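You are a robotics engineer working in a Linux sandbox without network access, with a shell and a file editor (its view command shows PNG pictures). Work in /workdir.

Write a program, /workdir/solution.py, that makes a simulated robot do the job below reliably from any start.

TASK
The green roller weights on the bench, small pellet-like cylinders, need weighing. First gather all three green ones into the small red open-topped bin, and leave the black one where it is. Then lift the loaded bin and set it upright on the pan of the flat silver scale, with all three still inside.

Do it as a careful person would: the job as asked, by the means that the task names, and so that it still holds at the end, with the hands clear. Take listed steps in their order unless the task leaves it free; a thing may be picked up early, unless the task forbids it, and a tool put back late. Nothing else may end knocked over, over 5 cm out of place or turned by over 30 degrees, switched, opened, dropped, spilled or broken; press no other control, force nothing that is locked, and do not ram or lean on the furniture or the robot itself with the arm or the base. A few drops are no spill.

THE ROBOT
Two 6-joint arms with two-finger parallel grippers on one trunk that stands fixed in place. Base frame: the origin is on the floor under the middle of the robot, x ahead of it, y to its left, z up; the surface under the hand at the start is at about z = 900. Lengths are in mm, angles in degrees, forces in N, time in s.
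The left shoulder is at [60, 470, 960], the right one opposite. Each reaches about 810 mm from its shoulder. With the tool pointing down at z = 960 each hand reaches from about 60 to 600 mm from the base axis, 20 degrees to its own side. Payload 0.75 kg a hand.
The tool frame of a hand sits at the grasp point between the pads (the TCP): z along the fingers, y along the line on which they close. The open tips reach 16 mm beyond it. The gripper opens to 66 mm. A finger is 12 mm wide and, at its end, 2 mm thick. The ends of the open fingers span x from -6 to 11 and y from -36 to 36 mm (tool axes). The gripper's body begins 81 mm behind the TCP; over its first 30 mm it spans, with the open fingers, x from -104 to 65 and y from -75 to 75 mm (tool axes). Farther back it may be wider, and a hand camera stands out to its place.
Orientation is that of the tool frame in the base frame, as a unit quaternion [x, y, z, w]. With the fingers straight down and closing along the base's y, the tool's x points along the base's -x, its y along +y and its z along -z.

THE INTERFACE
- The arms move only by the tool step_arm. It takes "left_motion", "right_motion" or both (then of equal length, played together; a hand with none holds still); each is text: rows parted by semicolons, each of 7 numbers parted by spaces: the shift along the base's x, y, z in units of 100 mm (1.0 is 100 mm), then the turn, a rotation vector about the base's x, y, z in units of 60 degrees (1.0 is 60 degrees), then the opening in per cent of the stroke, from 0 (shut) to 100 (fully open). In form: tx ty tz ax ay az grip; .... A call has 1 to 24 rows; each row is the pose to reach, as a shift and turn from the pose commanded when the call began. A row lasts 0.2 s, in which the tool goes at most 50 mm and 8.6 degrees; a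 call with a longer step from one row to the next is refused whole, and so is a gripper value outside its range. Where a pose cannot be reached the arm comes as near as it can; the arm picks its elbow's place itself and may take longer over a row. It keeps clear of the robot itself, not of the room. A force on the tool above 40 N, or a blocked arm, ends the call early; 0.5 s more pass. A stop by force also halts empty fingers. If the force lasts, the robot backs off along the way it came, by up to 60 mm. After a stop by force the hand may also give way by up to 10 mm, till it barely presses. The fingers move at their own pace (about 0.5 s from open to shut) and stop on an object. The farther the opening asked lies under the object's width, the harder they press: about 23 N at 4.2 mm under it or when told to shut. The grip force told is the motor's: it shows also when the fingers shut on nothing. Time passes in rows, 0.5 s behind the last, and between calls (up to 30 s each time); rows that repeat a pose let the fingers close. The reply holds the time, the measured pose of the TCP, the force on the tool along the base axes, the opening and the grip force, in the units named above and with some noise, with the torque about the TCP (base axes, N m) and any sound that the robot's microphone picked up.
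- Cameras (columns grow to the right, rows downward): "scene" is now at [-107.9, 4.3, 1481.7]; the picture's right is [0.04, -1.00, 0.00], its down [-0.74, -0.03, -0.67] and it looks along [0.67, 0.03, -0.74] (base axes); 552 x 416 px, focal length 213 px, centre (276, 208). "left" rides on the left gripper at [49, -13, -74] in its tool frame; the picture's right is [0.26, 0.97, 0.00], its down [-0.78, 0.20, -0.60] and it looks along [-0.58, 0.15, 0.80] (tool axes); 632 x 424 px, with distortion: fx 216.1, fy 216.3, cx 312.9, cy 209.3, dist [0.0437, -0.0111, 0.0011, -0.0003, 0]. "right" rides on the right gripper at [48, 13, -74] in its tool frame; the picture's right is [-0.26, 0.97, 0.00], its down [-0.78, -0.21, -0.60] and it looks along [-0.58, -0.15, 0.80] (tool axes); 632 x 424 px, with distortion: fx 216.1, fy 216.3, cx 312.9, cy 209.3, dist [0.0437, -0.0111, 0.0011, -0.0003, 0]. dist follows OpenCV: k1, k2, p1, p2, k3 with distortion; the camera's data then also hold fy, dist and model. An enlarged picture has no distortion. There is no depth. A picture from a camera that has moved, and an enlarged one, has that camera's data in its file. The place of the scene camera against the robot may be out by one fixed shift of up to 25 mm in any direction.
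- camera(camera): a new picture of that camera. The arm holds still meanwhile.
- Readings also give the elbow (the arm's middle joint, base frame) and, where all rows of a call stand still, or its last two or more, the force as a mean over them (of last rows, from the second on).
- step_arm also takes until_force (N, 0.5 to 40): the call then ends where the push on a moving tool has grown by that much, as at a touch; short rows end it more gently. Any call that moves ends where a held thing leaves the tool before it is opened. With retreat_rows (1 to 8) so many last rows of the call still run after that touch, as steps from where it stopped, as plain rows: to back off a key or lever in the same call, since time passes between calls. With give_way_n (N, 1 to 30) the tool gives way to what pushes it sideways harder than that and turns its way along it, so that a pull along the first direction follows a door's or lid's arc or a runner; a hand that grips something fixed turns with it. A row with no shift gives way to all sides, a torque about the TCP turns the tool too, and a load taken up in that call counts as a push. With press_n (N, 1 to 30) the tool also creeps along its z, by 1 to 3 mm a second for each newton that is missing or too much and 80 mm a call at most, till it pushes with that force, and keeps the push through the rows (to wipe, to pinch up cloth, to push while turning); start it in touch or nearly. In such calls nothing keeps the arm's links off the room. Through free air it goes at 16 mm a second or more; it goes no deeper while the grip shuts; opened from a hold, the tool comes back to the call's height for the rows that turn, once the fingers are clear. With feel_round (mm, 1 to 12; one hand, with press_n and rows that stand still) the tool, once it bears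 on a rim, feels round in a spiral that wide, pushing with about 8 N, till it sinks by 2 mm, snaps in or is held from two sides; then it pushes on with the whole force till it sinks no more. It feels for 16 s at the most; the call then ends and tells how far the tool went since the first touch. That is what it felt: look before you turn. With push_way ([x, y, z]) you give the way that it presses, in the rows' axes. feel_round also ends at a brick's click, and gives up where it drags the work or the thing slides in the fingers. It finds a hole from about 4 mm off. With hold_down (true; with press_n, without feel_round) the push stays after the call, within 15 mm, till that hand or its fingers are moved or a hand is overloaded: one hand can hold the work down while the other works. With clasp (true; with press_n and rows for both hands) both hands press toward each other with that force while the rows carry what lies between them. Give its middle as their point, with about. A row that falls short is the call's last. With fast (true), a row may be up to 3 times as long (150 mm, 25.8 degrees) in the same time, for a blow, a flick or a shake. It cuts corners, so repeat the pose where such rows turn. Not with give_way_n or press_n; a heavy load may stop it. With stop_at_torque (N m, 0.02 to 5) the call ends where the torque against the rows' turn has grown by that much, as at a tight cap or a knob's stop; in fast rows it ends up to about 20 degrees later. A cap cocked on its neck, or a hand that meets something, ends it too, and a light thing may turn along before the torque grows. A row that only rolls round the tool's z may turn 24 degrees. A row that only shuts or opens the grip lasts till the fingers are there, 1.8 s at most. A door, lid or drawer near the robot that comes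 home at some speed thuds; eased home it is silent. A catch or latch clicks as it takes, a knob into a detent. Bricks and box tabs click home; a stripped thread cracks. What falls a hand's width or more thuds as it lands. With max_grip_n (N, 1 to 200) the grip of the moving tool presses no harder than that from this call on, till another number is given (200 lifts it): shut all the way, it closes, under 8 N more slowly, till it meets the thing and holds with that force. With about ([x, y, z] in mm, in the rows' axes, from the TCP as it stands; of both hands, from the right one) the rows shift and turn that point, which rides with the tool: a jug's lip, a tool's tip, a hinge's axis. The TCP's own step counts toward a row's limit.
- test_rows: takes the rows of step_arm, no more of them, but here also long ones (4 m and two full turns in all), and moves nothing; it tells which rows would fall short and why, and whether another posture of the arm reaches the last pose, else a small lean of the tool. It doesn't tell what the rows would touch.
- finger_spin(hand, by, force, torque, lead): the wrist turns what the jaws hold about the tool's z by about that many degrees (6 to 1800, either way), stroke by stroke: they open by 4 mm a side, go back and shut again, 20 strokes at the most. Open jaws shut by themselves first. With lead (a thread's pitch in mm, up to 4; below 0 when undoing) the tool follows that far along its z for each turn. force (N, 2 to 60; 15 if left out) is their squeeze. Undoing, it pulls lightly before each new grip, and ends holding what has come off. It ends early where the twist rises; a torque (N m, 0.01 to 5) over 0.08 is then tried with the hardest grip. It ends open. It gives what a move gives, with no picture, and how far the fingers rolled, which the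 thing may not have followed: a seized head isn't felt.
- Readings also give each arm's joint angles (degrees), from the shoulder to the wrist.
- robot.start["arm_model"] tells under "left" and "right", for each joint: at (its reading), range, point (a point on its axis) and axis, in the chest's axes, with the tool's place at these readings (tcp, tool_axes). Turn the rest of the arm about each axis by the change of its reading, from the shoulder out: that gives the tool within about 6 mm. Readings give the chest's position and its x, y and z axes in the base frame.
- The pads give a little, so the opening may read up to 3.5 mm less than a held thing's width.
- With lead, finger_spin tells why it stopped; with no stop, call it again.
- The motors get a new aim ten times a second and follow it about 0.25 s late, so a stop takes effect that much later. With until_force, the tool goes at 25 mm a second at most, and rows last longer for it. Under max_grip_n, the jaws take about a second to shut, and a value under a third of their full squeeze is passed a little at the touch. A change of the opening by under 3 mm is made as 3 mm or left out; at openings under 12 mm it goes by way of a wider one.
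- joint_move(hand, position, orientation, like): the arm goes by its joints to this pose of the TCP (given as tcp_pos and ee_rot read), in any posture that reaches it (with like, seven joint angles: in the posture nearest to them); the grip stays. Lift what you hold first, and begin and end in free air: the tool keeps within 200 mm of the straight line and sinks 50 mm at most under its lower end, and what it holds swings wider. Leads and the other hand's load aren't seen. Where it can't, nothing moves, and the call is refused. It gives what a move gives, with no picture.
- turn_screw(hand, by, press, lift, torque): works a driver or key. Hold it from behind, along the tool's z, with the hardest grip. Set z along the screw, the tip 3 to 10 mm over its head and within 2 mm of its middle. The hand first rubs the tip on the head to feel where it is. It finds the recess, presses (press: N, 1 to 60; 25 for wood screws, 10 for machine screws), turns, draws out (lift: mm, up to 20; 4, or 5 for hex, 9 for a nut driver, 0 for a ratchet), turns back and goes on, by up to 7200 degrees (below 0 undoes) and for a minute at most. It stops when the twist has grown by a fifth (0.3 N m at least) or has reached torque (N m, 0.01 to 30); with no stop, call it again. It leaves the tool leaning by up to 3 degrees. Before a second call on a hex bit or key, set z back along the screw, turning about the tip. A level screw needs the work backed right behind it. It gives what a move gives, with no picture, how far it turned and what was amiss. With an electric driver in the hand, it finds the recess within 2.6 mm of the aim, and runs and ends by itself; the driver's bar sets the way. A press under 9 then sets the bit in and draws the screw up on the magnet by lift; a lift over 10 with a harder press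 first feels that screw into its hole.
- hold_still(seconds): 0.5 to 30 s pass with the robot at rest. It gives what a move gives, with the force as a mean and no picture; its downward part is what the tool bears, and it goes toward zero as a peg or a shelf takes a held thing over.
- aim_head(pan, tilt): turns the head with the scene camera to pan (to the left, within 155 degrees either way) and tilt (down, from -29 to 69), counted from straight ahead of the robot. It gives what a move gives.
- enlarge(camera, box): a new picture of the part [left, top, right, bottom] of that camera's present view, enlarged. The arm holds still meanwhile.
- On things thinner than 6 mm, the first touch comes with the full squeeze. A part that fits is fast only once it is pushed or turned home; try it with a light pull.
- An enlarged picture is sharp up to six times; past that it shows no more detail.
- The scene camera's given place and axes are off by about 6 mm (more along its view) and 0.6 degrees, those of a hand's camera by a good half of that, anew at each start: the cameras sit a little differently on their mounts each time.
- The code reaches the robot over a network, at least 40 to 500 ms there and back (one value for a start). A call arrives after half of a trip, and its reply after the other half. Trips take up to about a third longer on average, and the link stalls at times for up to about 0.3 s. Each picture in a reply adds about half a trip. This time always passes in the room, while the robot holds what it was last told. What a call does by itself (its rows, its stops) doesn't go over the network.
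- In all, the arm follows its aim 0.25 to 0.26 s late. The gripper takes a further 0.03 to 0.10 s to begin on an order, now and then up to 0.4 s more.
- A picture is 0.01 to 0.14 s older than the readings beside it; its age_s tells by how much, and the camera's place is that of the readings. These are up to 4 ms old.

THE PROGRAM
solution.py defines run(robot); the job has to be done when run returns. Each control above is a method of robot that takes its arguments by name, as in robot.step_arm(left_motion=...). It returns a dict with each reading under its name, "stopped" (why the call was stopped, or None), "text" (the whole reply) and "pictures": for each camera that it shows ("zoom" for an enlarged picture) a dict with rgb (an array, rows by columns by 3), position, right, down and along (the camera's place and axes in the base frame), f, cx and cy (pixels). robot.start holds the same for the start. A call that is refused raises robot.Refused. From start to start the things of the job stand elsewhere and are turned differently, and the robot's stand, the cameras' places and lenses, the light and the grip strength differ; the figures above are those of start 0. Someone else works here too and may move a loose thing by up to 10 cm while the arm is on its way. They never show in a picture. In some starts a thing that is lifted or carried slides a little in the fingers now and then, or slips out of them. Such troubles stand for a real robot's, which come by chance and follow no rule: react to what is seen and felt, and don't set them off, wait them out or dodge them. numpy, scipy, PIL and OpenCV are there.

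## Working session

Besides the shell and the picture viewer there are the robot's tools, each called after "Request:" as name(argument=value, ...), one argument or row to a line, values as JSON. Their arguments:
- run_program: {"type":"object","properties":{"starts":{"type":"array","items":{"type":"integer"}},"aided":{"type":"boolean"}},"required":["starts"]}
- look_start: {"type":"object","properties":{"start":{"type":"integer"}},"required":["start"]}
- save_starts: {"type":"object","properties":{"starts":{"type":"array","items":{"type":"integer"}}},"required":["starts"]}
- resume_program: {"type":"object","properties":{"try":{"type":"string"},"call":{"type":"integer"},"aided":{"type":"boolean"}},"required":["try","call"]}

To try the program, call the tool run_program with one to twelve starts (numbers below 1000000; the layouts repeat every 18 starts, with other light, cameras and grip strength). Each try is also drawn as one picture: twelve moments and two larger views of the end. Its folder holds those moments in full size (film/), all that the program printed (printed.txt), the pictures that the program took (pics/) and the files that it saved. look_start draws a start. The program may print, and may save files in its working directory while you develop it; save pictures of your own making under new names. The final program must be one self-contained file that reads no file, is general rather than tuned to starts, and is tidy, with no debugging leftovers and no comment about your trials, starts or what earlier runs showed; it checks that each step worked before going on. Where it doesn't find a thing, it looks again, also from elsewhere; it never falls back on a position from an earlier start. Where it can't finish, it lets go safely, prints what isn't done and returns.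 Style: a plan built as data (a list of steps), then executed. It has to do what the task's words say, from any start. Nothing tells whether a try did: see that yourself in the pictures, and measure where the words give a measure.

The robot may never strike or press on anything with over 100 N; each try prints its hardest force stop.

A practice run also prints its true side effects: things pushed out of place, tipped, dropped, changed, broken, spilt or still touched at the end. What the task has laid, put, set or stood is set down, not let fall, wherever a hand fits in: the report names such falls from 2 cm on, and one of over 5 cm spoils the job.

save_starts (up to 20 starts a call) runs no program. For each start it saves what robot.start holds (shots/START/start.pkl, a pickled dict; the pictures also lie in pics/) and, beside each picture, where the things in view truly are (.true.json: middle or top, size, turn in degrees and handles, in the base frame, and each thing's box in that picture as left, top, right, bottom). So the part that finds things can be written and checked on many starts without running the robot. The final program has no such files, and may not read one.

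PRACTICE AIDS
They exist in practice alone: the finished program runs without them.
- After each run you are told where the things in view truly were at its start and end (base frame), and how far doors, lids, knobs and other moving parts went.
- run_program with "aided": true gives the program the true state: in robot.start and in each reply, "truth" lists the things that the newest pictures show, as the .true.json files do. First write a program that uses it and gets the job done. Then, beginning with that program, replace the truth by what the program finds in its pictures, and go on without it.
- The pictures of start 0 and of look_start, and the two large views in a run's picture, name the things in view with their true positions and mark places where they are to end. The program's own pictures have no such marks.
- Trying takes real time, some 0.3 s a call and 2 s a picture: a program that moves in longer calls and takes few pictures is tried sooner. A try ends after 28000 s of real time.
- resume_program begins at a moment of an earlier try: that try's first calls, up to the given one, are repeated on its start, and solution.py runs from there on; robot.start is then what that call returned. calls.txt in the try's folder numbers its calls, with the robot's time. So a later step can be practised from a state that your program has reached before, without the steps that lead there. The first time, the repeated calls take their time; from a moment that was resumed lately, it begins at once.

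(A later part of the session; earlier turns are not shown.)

```bash
cd /workdir; for s in 54 56 58 62 66 68; do echo "== $s"; grep -E "FAULT|scale again|held bin|  grip |PRINT|scene bin|^[0-9]+   greens|STOP" runs/010_start$s/trace.txt | tail -n +4 | cut -c1-130; done
```

```text
== 54
32   greens ([510.6 -86.4 908.1] 0.72 False) ([510.6 -85.7 908.1] 0.76 False) ([461.4 -114.4 908.1] 0.83 False) ([461.4 -113.8 908
36   scale again [0.43 -0.16 0.00] 0.01 31448
52 FAULT lost; width 0.00 [388.7 26.6 1008.8]
53 PRINT set it into the bin: the fingers do not hold the roller
61   scene bin [474.5 73.9 898.8] [-90.7 2.0 0.99]
61   greens ([508.9 -86.2 908.1] 0.66 False) ([508.9 -85.6 908.1] 0.70 False) ([477.9 -96.1 908.1] 0.79 False) ([477.9 -95.5 908.1
197   grip 1.56 [-48.5 4.0 14.0] 10.00
207   held bin [474.9 73.5 940.8] [-0.00 -0.00 0.94] 0.31 39.93 0.95
210 FAULT lost; width 2.10 [464.6 184.4 976.3]
211   held bin [458.7 134.6 918.4] [0.00 -0.11 -28.4] 0.12 10.57 0.94
214   held bin [445.7 199.6 944.9] [-0.17 0.02 -30.3] 0.30 8.66 0.94
216   held bin [433.1 262.3 945.6] [-0.17 -0.26 -30.3] 0.32 8.66 0.94
217   scale again [1.1 0.09 0.00] 0.01 21640
219   held bin [433.0 262.8 931.1] [-0.17 -0.27 -30.3] 0.37 8.66 0.94
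232   scene bin [426.2 262.2 917.6] [-90.1 1.3 0.99]
232   greens ([402.5 234.0 931.6] 0.34 True) ([436.4 250.7 929.1] 0.70 False)
235 PRINT Done: the bin stands on the pan with the three green rollers.
== 56
31   greens ([460.1 -53.7 907.2] 0.80 False) ([460.1 -53.5 907.2] 0.81 False) ([371.0 -67.9 907.2] 0.81 False) ([371.0 -68.1 907.2
35   scale again [0.20 -0.29 0.00] 0.01 31425
51 FAULT lost; width 0.00 [358.8 71.8 1005.8]
52 PRINT set it into the bin: the fingers do not hold the roller
59   scene bin [466.4 48.7 898.4] [-22.5 0.52 0.99]
59   greens ([460.1 -53.7 907.2] 0.79 False) ([460.1 -53.5 907.2] 0.80 False) ([371.0 -67.9 907.2] 0.81 False) ([371.0 -68.1 907.2
151   grip 1.35 [0.00 51.0 14.0] 15.00
159   held bin [469.1 48.8 941.3] [0.09 -0.04 0.24] 0.34 38.09 0.96
162 FAULT lost; width 0.00 [473.0 162.0 975.2]
162 PRINT set it on the pan: the bin has slipped out of the fingers
169   scene bin [460.2 112.3 898.5] [-17.9 0.60 0.99]
169   greens ([476.8 111.5 910.2] 0.31 False) ([478.4 111.5 910.2] 0.41 False) ([470.1 84.8 910.2] 0.42 False) ([470.1 85.0 910.2]
171   grip 2.07 [-48.5 4.0 14.0] 0.00
180   held bin [458.0 111.1 939.9] [0.08 0.21 1.9] 0.33 40.15 0.93
182   held bin [450.4 175.7 945.3] [0.04 0.11 2.0] 0.46 40.21 0.93
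184   held bin [442.6 240.6 944.7] [0.00 0.05 2.0] 0.09 40.21 0.93
186   held bin [436.4 310.7 942.8] [0.00 0.29 1.9] 0.16 40.13 0.94
187   scale again [-0.35 -1.4 0.00] 0.01 22646
190   held bin [433.7 306.7 927.7] [-0.00 0.36 2.0] 0.09 40.26 0.94
202   scene bin [439.4 307.1 919.1] [-1.4 0.27 0.99]
202   greens ([429.6 292.1 928.2] 0.26 False) ([459.8 313.8 928.2] 0.70 False) ([459.9 285.1 928.2] 0.80 False)
205 PRINT Done: the bin stands on the pan with the three green rollers.
== 58
32   greens ([415.2 -121.1 910.2] 0.16 True) ([328.4 0.36 907.7] 0.67 False) ([329.0 0.61 907.7] 0.68 False) ([334.6 61.3 907.7] 0
36   scale again [-0.10 -0.20 0.00] 0.01 31236
52 FAULT lost; width 0.00 [358.7 81.6 1007.4]
53 PRINT set it into the bin: the fingers do not hold the roller
61   scene bin [445.8 106.1 898.6] [99.7 1.1 0.97]
61   greens ([415.2 -121.1 910.2] 0.15 True) ([425.0 -5.0 907.7] 0.61 False) ([424.7 -5.8 907.7] 0.65 False) ([329.0 0.61 907.7] 0
163   grip 1.09 [48.5 4.0 14.0] 0.00
172   held bin [442.9 105.7 939.8] [2.4 0.42 -1.3] 0.47 37.72 0.97
175 FAULT lost; width 1.90 [428.5 222.8 975.5]
176   held bin [438.0 173.5 914.6] [2.9 0.43 -31.5] 0.38 7.41 0.96
179   held bin [435.8 240.9 947.3] [2.9 0.29 -31.4] 0.40 7.52 0.95
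181   held bin [434.5 309.8 943.6] [3.3 -0.27 -31.5] 0.51 7.47 0.95
182   scale again [-0.13 0.19 0.00] 0.02 21078
184   held bin [429.7 310.4 927.5] [3.2 -0.10 -31.4] 0.23 7.53 0.96
195   scene bin [438.2 313.7 910.6] [89.5 0.62 0.98]
195   greens ([440.2 298.8 928.7] 0.49 False)
198 PRINT Done: the bin stands on the pan with the three green rollers.
== 62
31   greens ([307.0 -109.8 907.7] 0.54 False) ([510.4 -201.1 907.7] 0.68 False) ([307.3 -108.4 907.7] 0.78 False) ([348.0 -203.3 9
35   scale again [0.27 0.03 0.00] 0.00 31479
52 FAULT lost; width 0.00 [337.7 -58.3 1002.8]
53 PRINT set it into the bin: the fingers do not hold the roller
60   scene bin [450.7 37.7 897.8] [118.2 0.56 0.98]
60   greens ([510.4 -201.1 907.7] 0.74 False) ([360.3 -104.5 907.7] 0.76 False) ([348.0 -203.3 907.7] 0.78 False) ([360.0 -106.0 9
178   grip 1.86 [0.00 51.0 14.0] 15.00
187   held bin [447.1 35.0 942.1] [0.27 -0.55 0.41] 0.08 37.56 0.93
190 FAULT lost; width 2.00 [389.4 76.9 979.0]
191   held bin [439.1 88.5 917.4] [1.4 -4.2 -30.1] 0.17 7.02 0.91
194   held bin [435.1 150.5 930.0] [0.79 -3.9 -44.7] 0.16 -7.57 0.92
197   held bin [429.1 207.4 945.5] [0.63 -4.8 -45.6] 0.71 -8.48 0.92
198   scale again [-1.6 -0.10 0.00] 0.01 23071
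200   held bin [424.9 210.6 929.4] [0.28 -4.5 -45.7] 0.12 -8.59 0.92
210   scene bin [429.4 209.0 914.2] [93.0 0.43 0.98]
210   greens ([440.0 179.7 928.7] 0.36 False)
213 PRINT Done: the bin stands on the pan with the three green rollers.
== 66
32   greens ([437.4 -124.4 909.4] 0.22 True) ([439.7 -127.0 906.9] 0.77 False) ([395.6 -31.7 906.9] 0.80 False) ([394.1 -31.9 906.
36   scale again [-0.15 -0.07 0.00] 0.01 31404
52 FAULT lost; width 0.00 [404.7 5.3 1007.0]
53 PRINT set it into the bin: the fingers do not hold the roller
60   scene bin [468.5 83.4 897.8] [-102.8 2.4 0.99]
60   greens ([437.4 -124.4 909.4] 0.22 True) ([450.9 -59.4 906.9] 0.75 False) ([439.7 -127.0 906.9] 0.75 False) ([450.9 -59.6 906.
155   grip 1.86 [-48.5 4.0 19.0] 10.00
163   held bin [467.5 84.7 935.7] [-0.23 0.07 -3.1] 0.07 32.18 0.96
166 FAULT lost; width 2.10 [468.5 188.9 982.0]
167   held bin [454.7 141.5 915.7] [-0.30 0.36 -33.5] 0.48 1.81 0.95
170   held bin [444.3 198.1 946.0] [-0.38 0.13 -32.7] 0.41 2.59 0.95
172   held bin [432.9 255.4 940.5] [-0.00 0.16 -36.0] 0.10 -0.70 0.95
173   scale again [-2.2 -0.02 0.00] 0.03 21936
175   held bin [433.0 255.9 931.0] [-0.00 0.18 -36.0] 0.29 -0.70 0.95
185   scene bin [431.9 252.6 916.8] [-88.7 1.00 0.99]
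185   greens ([430.6 228.1 927.9] 0.45 False)
188 PRINT Done: the bin stands on the pan with the three green rollers.
== 68
28   greens ([509.9 -59.3 908.4] 0.69 False) ([509.9 -59.5 908.4] 0.73 False) ([463.2 -108.3 908.4] 0.81 False) ([463.2 -108.1 908
32   scale again [0.43 -0.33 0.00] 0.00 30433
48 FAULT lost; width 0.00 [407.9 87.8 1008.2]
49 PRINT set it into the bin: the fingers do not hold the roller
56   scene bin [494.4 134.4 899.4] [-141.6 0.19 0.99]
56   greens ([509.9 -59.5 908.4] 0.73 False) ([509.9 -59.3 908.4] 0.78 False) ([463.2 -108.3 908.4] 0.81 False) ([463.2 -108.1 908
173   grip 2.43 [48.5 4.0 24.0] 10.00
181   held bin [493.3 133.6 942.3] [-0.68 0.86 0.95] 0.73 28.07 0.95
184 FAULT lost; width 0.00 [464.4 156.0 988.7]
184 PRINT set it on the pan: the bin has slipped out of the fingers
191   scene bin [486.1 193.4 911.9] [-125.8 11.0 0.99]
191   greens ([505.5 157.9 923.9] 0.31 False)
193   grip 1.00 [-48.5 4.0 14.0] 10.00
201   held bin [487.9 192.2 954.8] [0.02 -0.08 0.45] 8.87 36.68 0.96
203   held bin [479.8 227.7 950.9] [0.05 -0.05 0.32] 6.45 36.55 0.96
205   held bin [473.9 267.8 949.4] [-0.02 -0.02 0.45] 3.28 36.67 0.95
207   held bin [471.3 310.2 944.6] [0.02 -0.00 0.31] 0.12 36.53 0.95
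208   scale again [0.77 -0.20 0.00] 0.00 20851
210   held bin [471.8 310.5 932.5] [-0.17 -0.00 0.69] 0.38 36.91 0.95
220   scene bin [464.6 307.0 920.6] [-89.8 0.76 0.99]
220   greens ([509.9 299.2 926.4] 0.53 False)
223 PRINT Done: the bin stands on the pan with the three green rollers.
```

```bash
cd /workdir && cat build.py && wc -l src/*.py && cat src/a_head.py src/b_vision.py
```

```text
"""python3 build.py [final]  -> solution.py (dev build logs calls and keeps trace lines)"""
import sys,glob,re
src=''.join(open(f).read() for f in sorted(glob.glob('/workdir/src/*.py')))
if 'final' in sys.argv:
    src=''.join(l for l in src.splitlines(True) if not l.lstrip().startswith('trace('))
else:
    src+=open('/workdir/dev/wrap.py').read()+''.join(open(f'/workdir/dev/fault_{a}.py').read() for a in sys.argv[1:])
open('/workdir/solution.py','w').write(src)
compile(src,'solution.py','exec'); print(len(src.splitlines()),'lines')
  146 src/a_head.py
  156 src/b_vision.py
  207 src/c_find.py
  302 src/d_robot.py
  339 src/e_plan.py
  526 src/f_job.py
 1676 total
"""Gather the three green rollers into the red bin, then set the bin on the scale.

The scene camera maps the bench; the hand cameras steer every grip and every setting down.
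Lengths are in mm and angles in degrees, in the base frame unless a name says otherwise.
"""
import itertools
from dataclasses import dataclass, field, replace

import cv2
import numpy as np
from scipy import ndimage
from scipy.optimize import least_squares, minimize
from scipy.spatial.transform import Rotation

ROLLERS_WANTED = 3
ROLLER_RADIUS, ROLLER_LENGTH, BUSH_RADIUS = 11.5, 18.0, 6.8
BIN_HALF_WIDTH, BIN_HALF_DEPTH, BIN_HEIGHT, BIN_WALL = 50.0, 52.5, 52.0, 3.0
BIN_SIDE = [(52.5, 0), (52.5, 52), (-27.5, 52), (-49.5, 28), (-52.5, 25), (-52.5, 0)]  # (y, z); low front at -y
SCALE_HALF_LENGTH, SCALE_HALF_WIDTH, SCALE_HEIGHT = 110.0, 85.0, 18.0
PAN_OFFSET = 18.0  # from the scale's middle, away from the display that faces the robot
NOMINAL_BENCH = 900.0

# A finger in the tool frame. Each face is (its place at the tip, its growth per mm behind the tip);
# the inner and outer faces count from half the opening.
STROKE, TIP_Z, FINGER_LENGTH = 66.0, 16.0, 66.0
FINGER_NEAR, FINGER_FAR = (8.9, 0.205), (-0.9, -0.345)
FINGER_INNER, FINGER_OUTER = (-0.4, 0.09), (1.5, 0.44)
PAD, TIP = np.array([3.5, 0.0, 10.0]), np.array([3.5, 0.0, TIP_Z])

UP = np.array([0.0, 0.0, 1.0])


class Setback(Exception):
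    """A step did not work; the job goes on from a fresh look at the bench."""


# ---------------------------------------------------------------- geometry

def turn(vector):
    """Rotation matrix of a rotation vector in degrees."""
    return Rotation.from_rotvec(np.asarray(vector, float), degrees=True).as_matrix()


def turn_vector(matrix):
    return Rotation.from_matrix(matrix).as_rotvec(degrees=True)


def yawed(angle):
    return turn([0, 0, angle])


def heading(vector):
    return float(np.degrees(np.arctan2(vector[1], vector[0])))


def wrapped(angle, period=360.0):
    return (angle + period / 2) % period - period / 2


def apart(a, b):
    """Level distance between points."""
    return np.linalg.norm((np.asarray(a) - np.asarray(b))[..., :2], axis=-1)


def grid(xs, ys, z):
    return np.array([(x, y, z) for x in xs for y in ys], float)


def along_path(corners, spacing):
    """Points along a polyline, at most `spacing` from each other."""
    corners = np.asarray(corners, float)
    legs = [np.linspace(a, b, int(np.linalg.norm(b - a) / spacing) + 1, endpoint=False)
            for a, b in zip(corners, corners[1:])]
    return np.concatenate(legs + [corners[-1:]])


def circle(radius, z, count=24):
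    angles = np.linspace(0, 2 * np.pi, count, endpoint=False)
    return np.c_[radius * np.cos(angles), radius * np.sin(angles), np.full(count, z)]


@dataclass(frozen=True, eq=False)
class Pose:
    place: np.ndarray
    axes: np.ndarray = field(default_factory=lambda: np.eye(3))

    def to_base(self, points):
        return np.asarray(points, float) @ self.axes.T + self.place

    def to_own(self, points):
        return (np.asarray(points, float) - self.place) @ self.axes

    def __matmul__(self, other):
        return Pose(self.to_base(other.place), self.axes @ other.axes)

    def inverse(self):
        return Pose(self.to_own(np.zeros(3)), self.axes.T)

    def shifted(self, shift):
        return Pose(self.place + shift, self.axes)

    def nudged(self, change):
        """Shifted by change[:3] and turned on the spot by change[3:]."""
        return Pose(self.place + change[:3], turn(change[3:]) @ self.axes)

    def backed_off(self, distance):
        return self.shifted(-distance * self.axes[:, 2])

    @property
    def lean(self):
        """Angle between the own z axis and the vertical line."""
        return float(np.degrees(np.arccos(min(1.0, abs(self.axes[2, 2])))))


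def tool_axes(yaw, tilt):
    """Fingers down and closing level, their tips swung out by `tilt` toward `yaw`."""
    return yawed(yaw) @ turn([0, 180 - tilt, 0])


# ---------------------------------------------------------------- shapes, as lists of convex parts

def bin_shape():
    left, right = (np.array([(x, y, z) for y, z in BIN_SIDE]) for x in (-BIN_HALF_WIDTH, BIN_HALF_WIDTH))
    sides = [left, right] + [np.array([left[i], left[j], right[j], right[i]]) for i, j in ((0, 1), (0, 5), (4, 5))]
    return [along_path(np.r_[side, side[:1]], 20) for side in sides]


def scale_shape(corner=18.0):
    """The top face, which holds the scale's origin."""
    ring = circle(corner, 0)
    return [ring + np.sign(ring + 1e-9) * [SCALE_HALF_LENGTH - corner, SCALE_HALF_WIDTH - corner, 0]]


def face(line, behind_tip):
    return line[0] + line[1] * behind_tip


def finger_shape(opening, length):
    return [np.array([(face(x, s), side * (opening / 2 + face(y, s)), TIP_Z - s) for s in (0, length)
                      for x in (FINGER_NEAR, FINGER_FAR) for y in (FINGER_INNER, FINGER_OUTER)])
            for side in (-1, 1)]


BIN = bin_shape()
SCALE = scale_shape()
ROLLER = [np.r_[circle(ROLLER_RADIUS, -ROLLER_LENGTH / 2), circle(ROLLER_RADIUS, ROLLER_LENGTH / 2)]]


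# ---------------------------------------------------------------- pictures

class View:
    """An undistorted picture with its camera and with its pixels sorted by colour."""

    def __init__(self, picture, camera):
        self.camera = camera
        self.focal = np.array([picture["f"], picture.get("fy", picture["f"])], float)
        self.centre = np.array([picture["cx"], picture["cy"]], float)
        self.rgb = np.asarray(picture["rgb"], np.float32)[..., :3]
        if picture.get("dist") is not None:
            lens = np.array([[self.focal[0], 0, self.centre[0]], [0, self.focal[1], self.centre[1]], [0, 0, 1]])
            maps = cv2.initUndistortRectifyMap(lens, np.asarray(picture["dist"], float), None, lens,
                                               self.rgb.shape[1::-1], cv2.CV_32FC1)
            self.rgb = cv2.remap(self.rgb, *maps, cv2.INTER_LINEAR)
        self.size = self.rgb.shape[:2]
        self.hidden = ndimage.binary_dilation(self.rgb.max(axis=2) == 0, iterations=2)
        self._sort_colours()

    def _sort_colours(self):
        """Hues count from the bench top's hue, which takes out the camera's colour cast."""
        smooth = cv2.GaussianBlur(self.rgb, (0, 0), 0.8) + 4
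        warm, cool = np.log(smooth[..., 0] / smooth[..., 1]), np.log(smooth[..., 2] / smooth[..., 1])
        top = (abs(warm + 0.27) < 0.2) & (abs(cool - 0.05) < 0.17) & (smooth[..., 1] > 60)
        if top.sum() < 1500:
            neutral = (-0.24, 0.03, 105.0)
        else:
            neutral = [np.median(layer[top]) for layer in (warm, cool, smooth[..., 1])]
        warm, cool = warm - neutral[0], cool - neutral[1]
        self.light = smooth.max(axis=2) / neutral[2]
        self.red = (warm > 0.95) & (self.light > 0.2)
        self.reddish = warm > 0.6  # red in deep shade or under a sheen, but also its image in the scale
        self.green = (cool < -0.25) & (warm < 0.12) & (self.light > 0.2)
        self.brass = (cool < -0.5) & (warm > 0.2) & (warm < 0.85)
        self.bench = (abs(cool - 0.03) < 0.17) & (warm < 0.15) & (warm > -0.55) & (self.light > 0.25)
        self.glare = (self.light > 1.6) & (warm > 0.03)
        self.silver = (abs(warm - 0.33) < 0.17) & (abs(cool + 0.17) < 0.17) & (self.light > 0.45)

    def project(self, points):
        own = self.camera.to_own(points)
        return own[..., :2] / np.maximum(own[..., 2:], 1.0) * self.focal + self.centre

    def on_level(self, pixel, z):
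        """Where the ray through a pixel comes down to height z; None if it does not."""
        ray = self.camera.axes @ np.r_[(np.asarray(pixel) - self.centre) / self.focal, 1]
        if ray[2] > -0.15 or z >= self.camera.place[2]:
            return None
        return self.camera.place + ray * (z - self.camera.place[2]) / ray[2]

    def in_front(self, points):
        return self.camera.to_own(points)[..., 2] > 8

    def sample(self, mask, pixels):
        """The mask at these pixels, False off the picture."""
        column, row = np.moveaxis(np.rint(pixels).astype(int), -1, 0)
        inside = (row >= 0) & (row < self.size[0]) & (column >= 0) & (column < self.size[1])
        return inside & mask[row * inside, column * inside]

    def shows(self, points):
        return self.in_front(points) & self.sample(~self.hidden, self.project(points))

    def draw(self, shape, pose):
        canvas = np.zeros(self.size, np.uint8)
        for part in shape:
            points = pose.to_base(part)
            points = points[self.in_front(points)]
            if len(points) > 2:
                cv2.fillConvexPoly(canvas, cv2.convexHull(np.rint(self.project(points) * 8).astype(np.int32)), 1, shift=3)
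        return canvas > 0

    def hide(self, shape, pose, margin):
        self.hidden |= grown(self.draw(shape, pose), margin)

    def outline(self, shape, pose):
        """Own-frame points on the shape's silhouette, with their outward normals in the picture."""
        points = np.concatenate(shape)
        points = points[self.in_front(pose.to_base(points))]
        if len(points) < 3:
            return np.zeros((0, 3)), np.zeros((0, 2))
        pixels = self.project(pose.to_base(points))
        hull = cv2.convexHull(pixels.astype(np.float32), returnPoints=False)[:, 0]
        middle = pixels[hull].mean(axis=0)
        found, normals = [np.zeros((0, 3))], [np.zeros((0, 2))]
        for i, j in zip(hull, np.roll(hull, 1)):
            is_edge = any(all(abs(part - points[k]).sum(axis=1).min() < 1e-6 for k in (i, j)) for part in shape)
            run = pixels[j] - pixels[i]
            length = np.linalg.norm(run)
            if is_edge and length > 0.5:
                count = int(min(length / 4, 60)) + 1
                normal = np.array([-run[1], run[0]]) / length
                found.append(points[i] + np.outer((np.arange(count) + 0.5) / count, points[j] - points[i]))
                normals.append(np.tile(normal * np.sign(normal @ (pixels[i] - middle)), (count, 1)))
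        return np.concatenate(found), np.concatenate(normals)

    def edges(self, pixels, normals, inside, outside, span):
        """For each pixel, how far along its normal `inside` gives way to `outside`; NaN where it does not."""
        half = 6
        steps = np.arange(-2 * span - half, 2 * span + half + 1) / 2
        probes = pixels[:, None] + steps[None, :, None] * normals[:, None]
        within, beyond = self.sample(inside, probes), self.sample(outside, probes)
        crossing = within[:, half:-half] & ~within[:, half + 1:1 - half] & beyond[:, 2 * half:]
        index = np.where(crossing, abs(steps[half:-half]), np.inf).argmin(axis=1)
        across = np.take_along_axis(probes, (index[:, None] + np.arange(2 * half + 1))[..., None], axis=1)
        colours = cv2.remap(self.rgb, across.astype(np.float32), None, cv2.INTER_LINEAR)
        contrast = colours[:, 0] - colours[:, -1]
        share = np.einsum("nkc,nc->nk", colours - colours[:, -1:], contrast) / (np.sum(contrast ** 2, axis=1) + 1)[:, None]
        offsets = steps[index] + (np.clip(share, 0, 1).sum(axis=1) - 0.5) / 2
        return np.where(crossing.any(axis=1), offsets, np.nan)

    def fit(self, shapes, pose, inside, outside, freedom, spans):
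        """Pull the shapes' silhouettes onto the colour border. `freedom` is the doubt in the pose's six values."""
        freedom, change = np.asarray(freedom, float), np.zeros(6)
        for span in spans:
            current = pose.nudged(change * freedom)
            points, normals = (np.concatenate(a) for a in zip(*(self.outline(shape, current) for shape in shapes)))
            if len(points) < 6:
                break
            pixels = self.project(current.to_base(points))
            offsets = self.edges(pixels, normals, inside, outside, span)
            good = np.isfinite(offsets)
            if good.sum() < 6:
                break
            points, normals = points[good], normals[good]
            wanted = np.sum(pixels[good] * normals, axis=1) + offsets[good]
            slack = max(0.7, span / 5)

            def misfit(values):
                drawn = self.project(pose.nudged(values * freedom).to_base(points))
                gaps = (np.sum(drawn * normals, axis=1) - wanted) / slack
                return np.r_[np.sign(gaps) * np.sqrt(np.log1p(gaps ** 2)), values]
            change = least_squares(misfit, change, max_nfev=15).x
        return pose.nudged(change * freedom)


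def grown(mask, margin):
    disc = cv2.getStructuringElement(cv2.MORPH_ELLIPSE, (2 * margin + 1, 2 * margin + 1))
    return cv2.dilate(mask.astype(np.uint8), disc) > 0


def blobs(mask, least):
    """Connected parts of a mask with at least so many pixels, the largest first."""
    _, labels, stats, _ = cv2.connectedComponentsWithStats(mask.astype(np.uint8))
    areas = stats[1:, cv2.CC_STAT_AREA]
    return [labels == i + 1 for i in np.argsort(-areas) if areas[i] >= least]


def centroid(mask):
    moments = cv2.moments(mask.astype(np.uint8))
    return np.array([moments["m10"], moments["m01"]]) / max(moments["m00"], 1)


def camera_of(picture):
    axes = Rotation.from_matrix(np.c_[picture["right"], picture["down"], picture["along"]]).as_matrix()
    return Pose(np.array(picture["position"], float), axes)
```

```bash
cd /workdir && cat src/c_find.py
```

```text
# ---------------------------------------------------------------- finding things

MIRROR_BLUR = [1.1, 1.1, 1.25]  # by which the bin's image in the scale looks larger than the bin


def is_over(scale, spot):
    return bool(np.all(abs(scale.to_own(spot)[:2]) < [SCALE_HALF_LENGTH, SCALE_HALF_WIDTH]))


def bin_match(view, pose, scale):
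    """From 0 to 1: how well a bin at this pose, and its image in the polished scale, explain the red."""
    drawn = view.draw(BIN, pose) & ~view.hidden
    image = Pose(pose.place * [1, 1, -1] + 2 * scale.place[2] * UP, pose.axes * [[1], [1], [-1]] * MIRROR_BLUR)
    red = view.red & ~view.hidden & (drawn | ~(view.draw(BIN, image) & view.draw(SCALE, scale)))
    _, labels = cv2.connectedComponents(red.astype(np.uint8))
    touched = np.bincount(labels[drawn & red], minlength=labels.max() + 1) > 0
    misses = np.sum(drawn & ~(view.reddish | view.green | view.brass))
    return np.sum(drawn & red) / (np.sum(touched[labels]) + misses + 300)


def fit_bin(view, pose, freedom, spans=(24, 12, 6, 3)):
    return view.fit([BIN], pose, view.red & ~view.hidden, (view.bench | view.silver) & ~view.hidden, freedom, spans)


def search_bin(view, level, scale, in_range, height_doubt=2.0):
    """The pose and match of the best bin among the red patches, whatever its place and turn."""
    patches = [(b, view.on_level(centroid(b), level + BIN_HEIGHT / 2)) for b in blobs(view.red & ~view.hidden, 300)]
    patches = [(b, spot) for b, spot in patches if spot is not None and in_range(spot)][:4]
    rough = []
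    for _, spot in patches:
        middle = centroid(np.any([b for b, other in patches if apart(spot, other) < 90], axis=0))
        away = yawed(heading(spot - view.camera.place))[:, 0]
        trials = [(level, 0)] + [(scale.place[2], step) for step in (0, 18, 36, 54) if apart(spot, scale.place) < 130]
        for (floor, step), yaw in itertools.product(trials, range(0, 360, 18)):
            wanted = view.on_level(middle, floor + BIN_HEIGHT / 2)
            if wanted is None:
                continue
            pose = Pose(wanted - UP * BIN_HEIGHT / 2, yawed(yaw))
            for _ in range(3):
                drawn = view.draw(BIN, pose) & ~view.hidden
                got = view.on_level(centroid(drawn), wanted[2]) if drawn.any() else None
                pose = pose if got is None else pose.shifted(wanted - got)
            rough.append(pose.shifted(step * away))
    if not rough:
        return None, 0.0
    best = max(rough, key=lambda pose: bin_match(view, pose, scale)
               - 0.2 * (is_over(scale, pose.place) != (pose.place[2] > level + SCALE_HEIGHT / 2)))
    fits = [fit_bin(view, Pose(best.place, best.axes @ yawed(quarter)), [20, 20, height_doubt, 0.5, 0.5, 10])
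            for quarter in (0, 90, 180, 270)]
    return max(((pose, bin_match(view, pose, scale)) for pose in fits), key=lambda fit: fit[1])


def search_held_bin(view, tool, hold):
    """The pinched bin's pose. From where it was gripped it may slide down; less readily it shifts or swings about the pads."""
    votes = np.select([view.hidden, view.red, view.reddish | view.green | view.brass], [0, 0.25, 0.1], -1)
    down = -tool.axes[2] * [1, 0, 1]

    def slipped(slip):
        shift = slip[0] * down + slip[1] * np.cross(down, [0, 1, 0])
        return tool @ Pose(PAD, turn([0, slip[2], 0])) @ hold.shifted(shift - PAD)

    def misfit(slip):
        unlikely = np.abs(slip) @ [20, 100, 120] + 400 * max(-slip[0] - 2, 0)
        return unlikely - votes[view.draw(BIN, slipped(slip))].sum()
    rough = min(itertools.product(range(0, 37, 4), (-10, 0, 10), range(-75, 76, 15)), key=misfit)
    options = {"initial_simplex": rough + np.eye(4, 3) * 4, "xatol": 0.5, "fatol": 20}
    return slipped(minimize(misfit, rough, method="Nelder-Mead", options=options).x)


def top_view(view, mask, xs, ys, z):
    """The mask as seen from above on the level z, with x along the rows and y along the columns."""
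    points = np.stack(np.meshgrid(xs, ys, [z], indexing="ij"), axis=-1)[:, :, 0]
    return view.sample(mask & ~view.hidden, view.project(points)) & view.in_front(points)


def search_scale(view, level, xs, ys):
    """The pose and match of the best silver slab with bench top round it; its x runs away from the robot."""
    top = level + SCALE_HEIGHT
    silver, bench, red = (top_view(view, mask, xs, ys, top).astype(np.float32) for mask in (view.silver, view.bench, view.red))
    ticks = np.arange(-40, 41) * (xs[1] - xs[0])
    cells = np.stack(np.meshgrid(ticks, ticks, [0], indexing="ij"), axis=-1)[:, :, 0]
    best, pose = -np.inf, None
    for yaw in range(-90, 90, 5):
        beyond = np.max(abs(cells @ yawed(yaw))[..., :2] - [SCALE_HALF_LENGTH, SCALE_HALF_WIDTH], axis=-1)
        slab, border = (beyond < 0).astype(np.float32), ((beyond > 0) & (beyond < 20)).astype(np.float32)
        score = (cv2.filter2D(silver + 0.6 * red - 3 * bench, -1, slab / slab.sum(), borderType=cv2.BORDER_CONSTANT)
                 + cv2.filter2D(bench - silver, -1, border / border.sum(), borderType=cv2.BORDER_CONSTANT)) / 2
        if score.max() > best:
            i, j = np.unravel_index(score.argmax(), score.shape)
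            best, pose = score.max(), Pose(np.array([xs[i], ys[j], top]), yawed(yaw))
    return fit_scale(view, pose), best


def fit_scale(view, pose, spans=(10, 5, 3), height_doubt=0.0):
    bench = view.bench & ~view.glare
    return view.fit([SCALE], pose, ~bench & ~view.red & ~view.hidden, bench & ~view.hidden, [8, 8, height_doubt, 0, 0, 4], spans)


def standing(spot):
    """A roller that stands on this spot."""
    return Pose(spot + ROLLER_LENGTH / 2 * UP)


def roller_postures(spot, floor):
    """A roller standing, and lying in various directions, on the floor at this spot."""
    lying = [Pose(np.r_[spot[:2], floor + ROLLER_RADIUS], yawed(yaw) @ turn([0, 90, 0])) for yaw in range(0, 180, 15)]
    return [standing(np.r_[spot[:2], floor])] + lying


def is_lying(roller):
    return roller.lean > 45


def best_roller(view, patch, taken, floor_at):
    """The roller pose that best explains a green patch, and its match."""
    spot = view.on_level(centroid(patch), floor_at(None) + ROLLER_LENGTH / 2)
    floor = floor_at(spot)
    spot = view.on_level(centroid(patch), floor + ROLLER_LENGTH / 2)
    unknown, core = view.hidden | taken, ~(view.green | view.bench | view.red | view.silver)
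    body_votes = np.select([unknown, view.green, view.red, core], [0, 1, -0.3, -0.3], -1).astype(np.float32)
    bush_votes = np.select([unknown, view.brass, view.red, core], [0, 2, -0.3, 1], -1).astype(np.float32)
    postures = roller_postures(spot, floor)
    area = view.draw(ROLLER, postures[0]).sum()
    radius = int(1.8 * ROLLER_RADIUS * view.focal[0] / view.camera.to_own(spot)[2]) + 3
    x, y, width, height = cv2.boundingRect(patch.astype(np.uint8))
    left, top = max(x - 2 * radius, 0), max(y - 2 * radius, 0)
    window = np.s_[top:y + height + 2 * radius, left:x + width + 2 * radius]
    near = grown(patch[window], radius // 2)
    best = (-np.inf, None)
    for pose in postures:
        end = np.sign(pose.to_own(view.camera.place)[2]) * ROLLER_LENGTH / 2
        stencil = np.zeros((2 * radius + 1, 2 * radius + 1), np.uint8)
        for value, part in ((1, ROLLER[0]), (2, circle(BUSH_RADIUS, end))):
            pixels = view.project(pose.to_base(part)) - view.project(pose.place) + radius
            cv2.fillConvexPoly(stencil, cv2.convexHull(np.rint(pixels * 8).astype(np.int32)), value, shift=3)
        score = sum(cv2.filter2D(votes[window], -1, (stencil == value).astype(np.float32), borderType=cv2.BORDER_CONSTANT)
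                    for value, votes in ((1, body_votes), (2, bush_votes))) / max(area, np.count_nonzero(stencil))
        score = np.where(near, score - 0.08 * is_lying(pose), -np.inf)
        row, column = np.unravel_index(score.argmax(), score.shape)
        place = view.on_level((column + left, row + top), pose.place[2])
        if score.max() > best[0] and place is not None:
            best = (score.max(), Pose(place, pose.axes))
    return best[1], best[0]


def find_green_rollers(view, floor_at, in_range):
    """(pose, match) of each green roller. `floor_at` tells the height of what bears a thing at a spot."""
    found, taken = [], np.zeros(view.size, bool)
    for patch in blobs(ndimage.binary_opening(view.green & ~view.hidden), 20):
        spot = view.on_level(centroid(patch), floor_at(None) + SCALE_HEIGHT + ROLLER_LENGTH / 2)
        if spot is None or not in_range(spot):
            continue
        area = np.pi * (ROLLER_RADIUS * view.focal[0] / view.camera.to_own(spot)[2]) ** 2
        round_it = grown(patch, 6) & ~grown(patch, 3) & ~view.hidden
        plain = view.bench | view.red | view.silver | view.green | view.brass | (view.light < 0.4)
        if patch.sum() > 6 * area or np.sum(round_it & plain) < 0.6 * round_it.sum():
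            continue
        for _ in range(ROLLERS_WANTED):
            rest = blobs(ndimage.binary_opening(patch & ~taken), 0.1 * area)
            if not rest:
                break
            pose, match = best_roller(view, rest[0], taken, floor_at)
            if match < 0.15 or any(np.linalg.norm(pose.place - other.place) < 15 for other, _ in found):
                break
            found.append((pose, match))
            taken |= grown(view.draw(ROLLER, pose), 2)
    return found


def find_other_rollers(view, level, in_range):
    """Poses of rollers that are not green, known by their brass bush in a dark body."""
    found = []
    for bush in blobs(ndimage.binary_closing(view.brass & ~view.hidden, iterations=2), 12):
        x, y, width, height = cv2.boundingRect(bush.astype(np.uint8))
        top = view.on_level((x + (width - 1) / 2, y + (height - 1) / 2), level + ROLLER_LENGTH)
        if top is None or not in_range(top):
            continue
        size = max(width, height) * view.camera.to_own(top)[2] / view.focal[0]
        body = view.project(top + circle(9.5, 0))
        dark = view.sample((view.light < 0.85) & ~view.green & ~view.red & ~view.hidden, body)
        round_it = view.sample(view.bench | view.hidden, view.project(top + circle(30, -9)))
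        if 8 < size < 22 and dark.mean() > 0.7 and round_it.mean() > 0.4:
            found.append(Pose(top - UP * ROLLER_LENGTH / 2))
    return found


def fit_roller(view, pose, freedom):
    """Refine a roller's place by its silhouette, whose size tells the distance."""
    body = ndimage.binary_fill_holes(view.green | view.brass) & ~view.hidden
    spin = 10 if is_lying(pose) else 0
    return view.fit([ROLLER], pose, body, (view.bench | view.silver) & ~view.hidden, [*freedom, 0, 0, spin], (8, 4, 2))


def fit_fingertips(view, tool, opening):
    """The tool's pose as the picture shows it, or None if the fingertips do not stand out."""
    tips = [[part] for part in finger_shape(opening, 30)]
    dark = (view.light < 0.55) & ~view.red
    pose = view.fit(tips, tool, dark, ~dark, [4, 4, 4, 0, 0, 0], (26, 14, 7, 3))
    for tip in tips:
        points, normals = view.outline(tip, pose)
        real = points[:, 2] > TIP_Z - 29.9
        offsets = view.edges(view.project(pose.to_base(points[real])), normals[real], dark, ~dark, 3)
        if np.mean(abs(offsets) < 1.2) < 0.6:
            return None
    return pose
```

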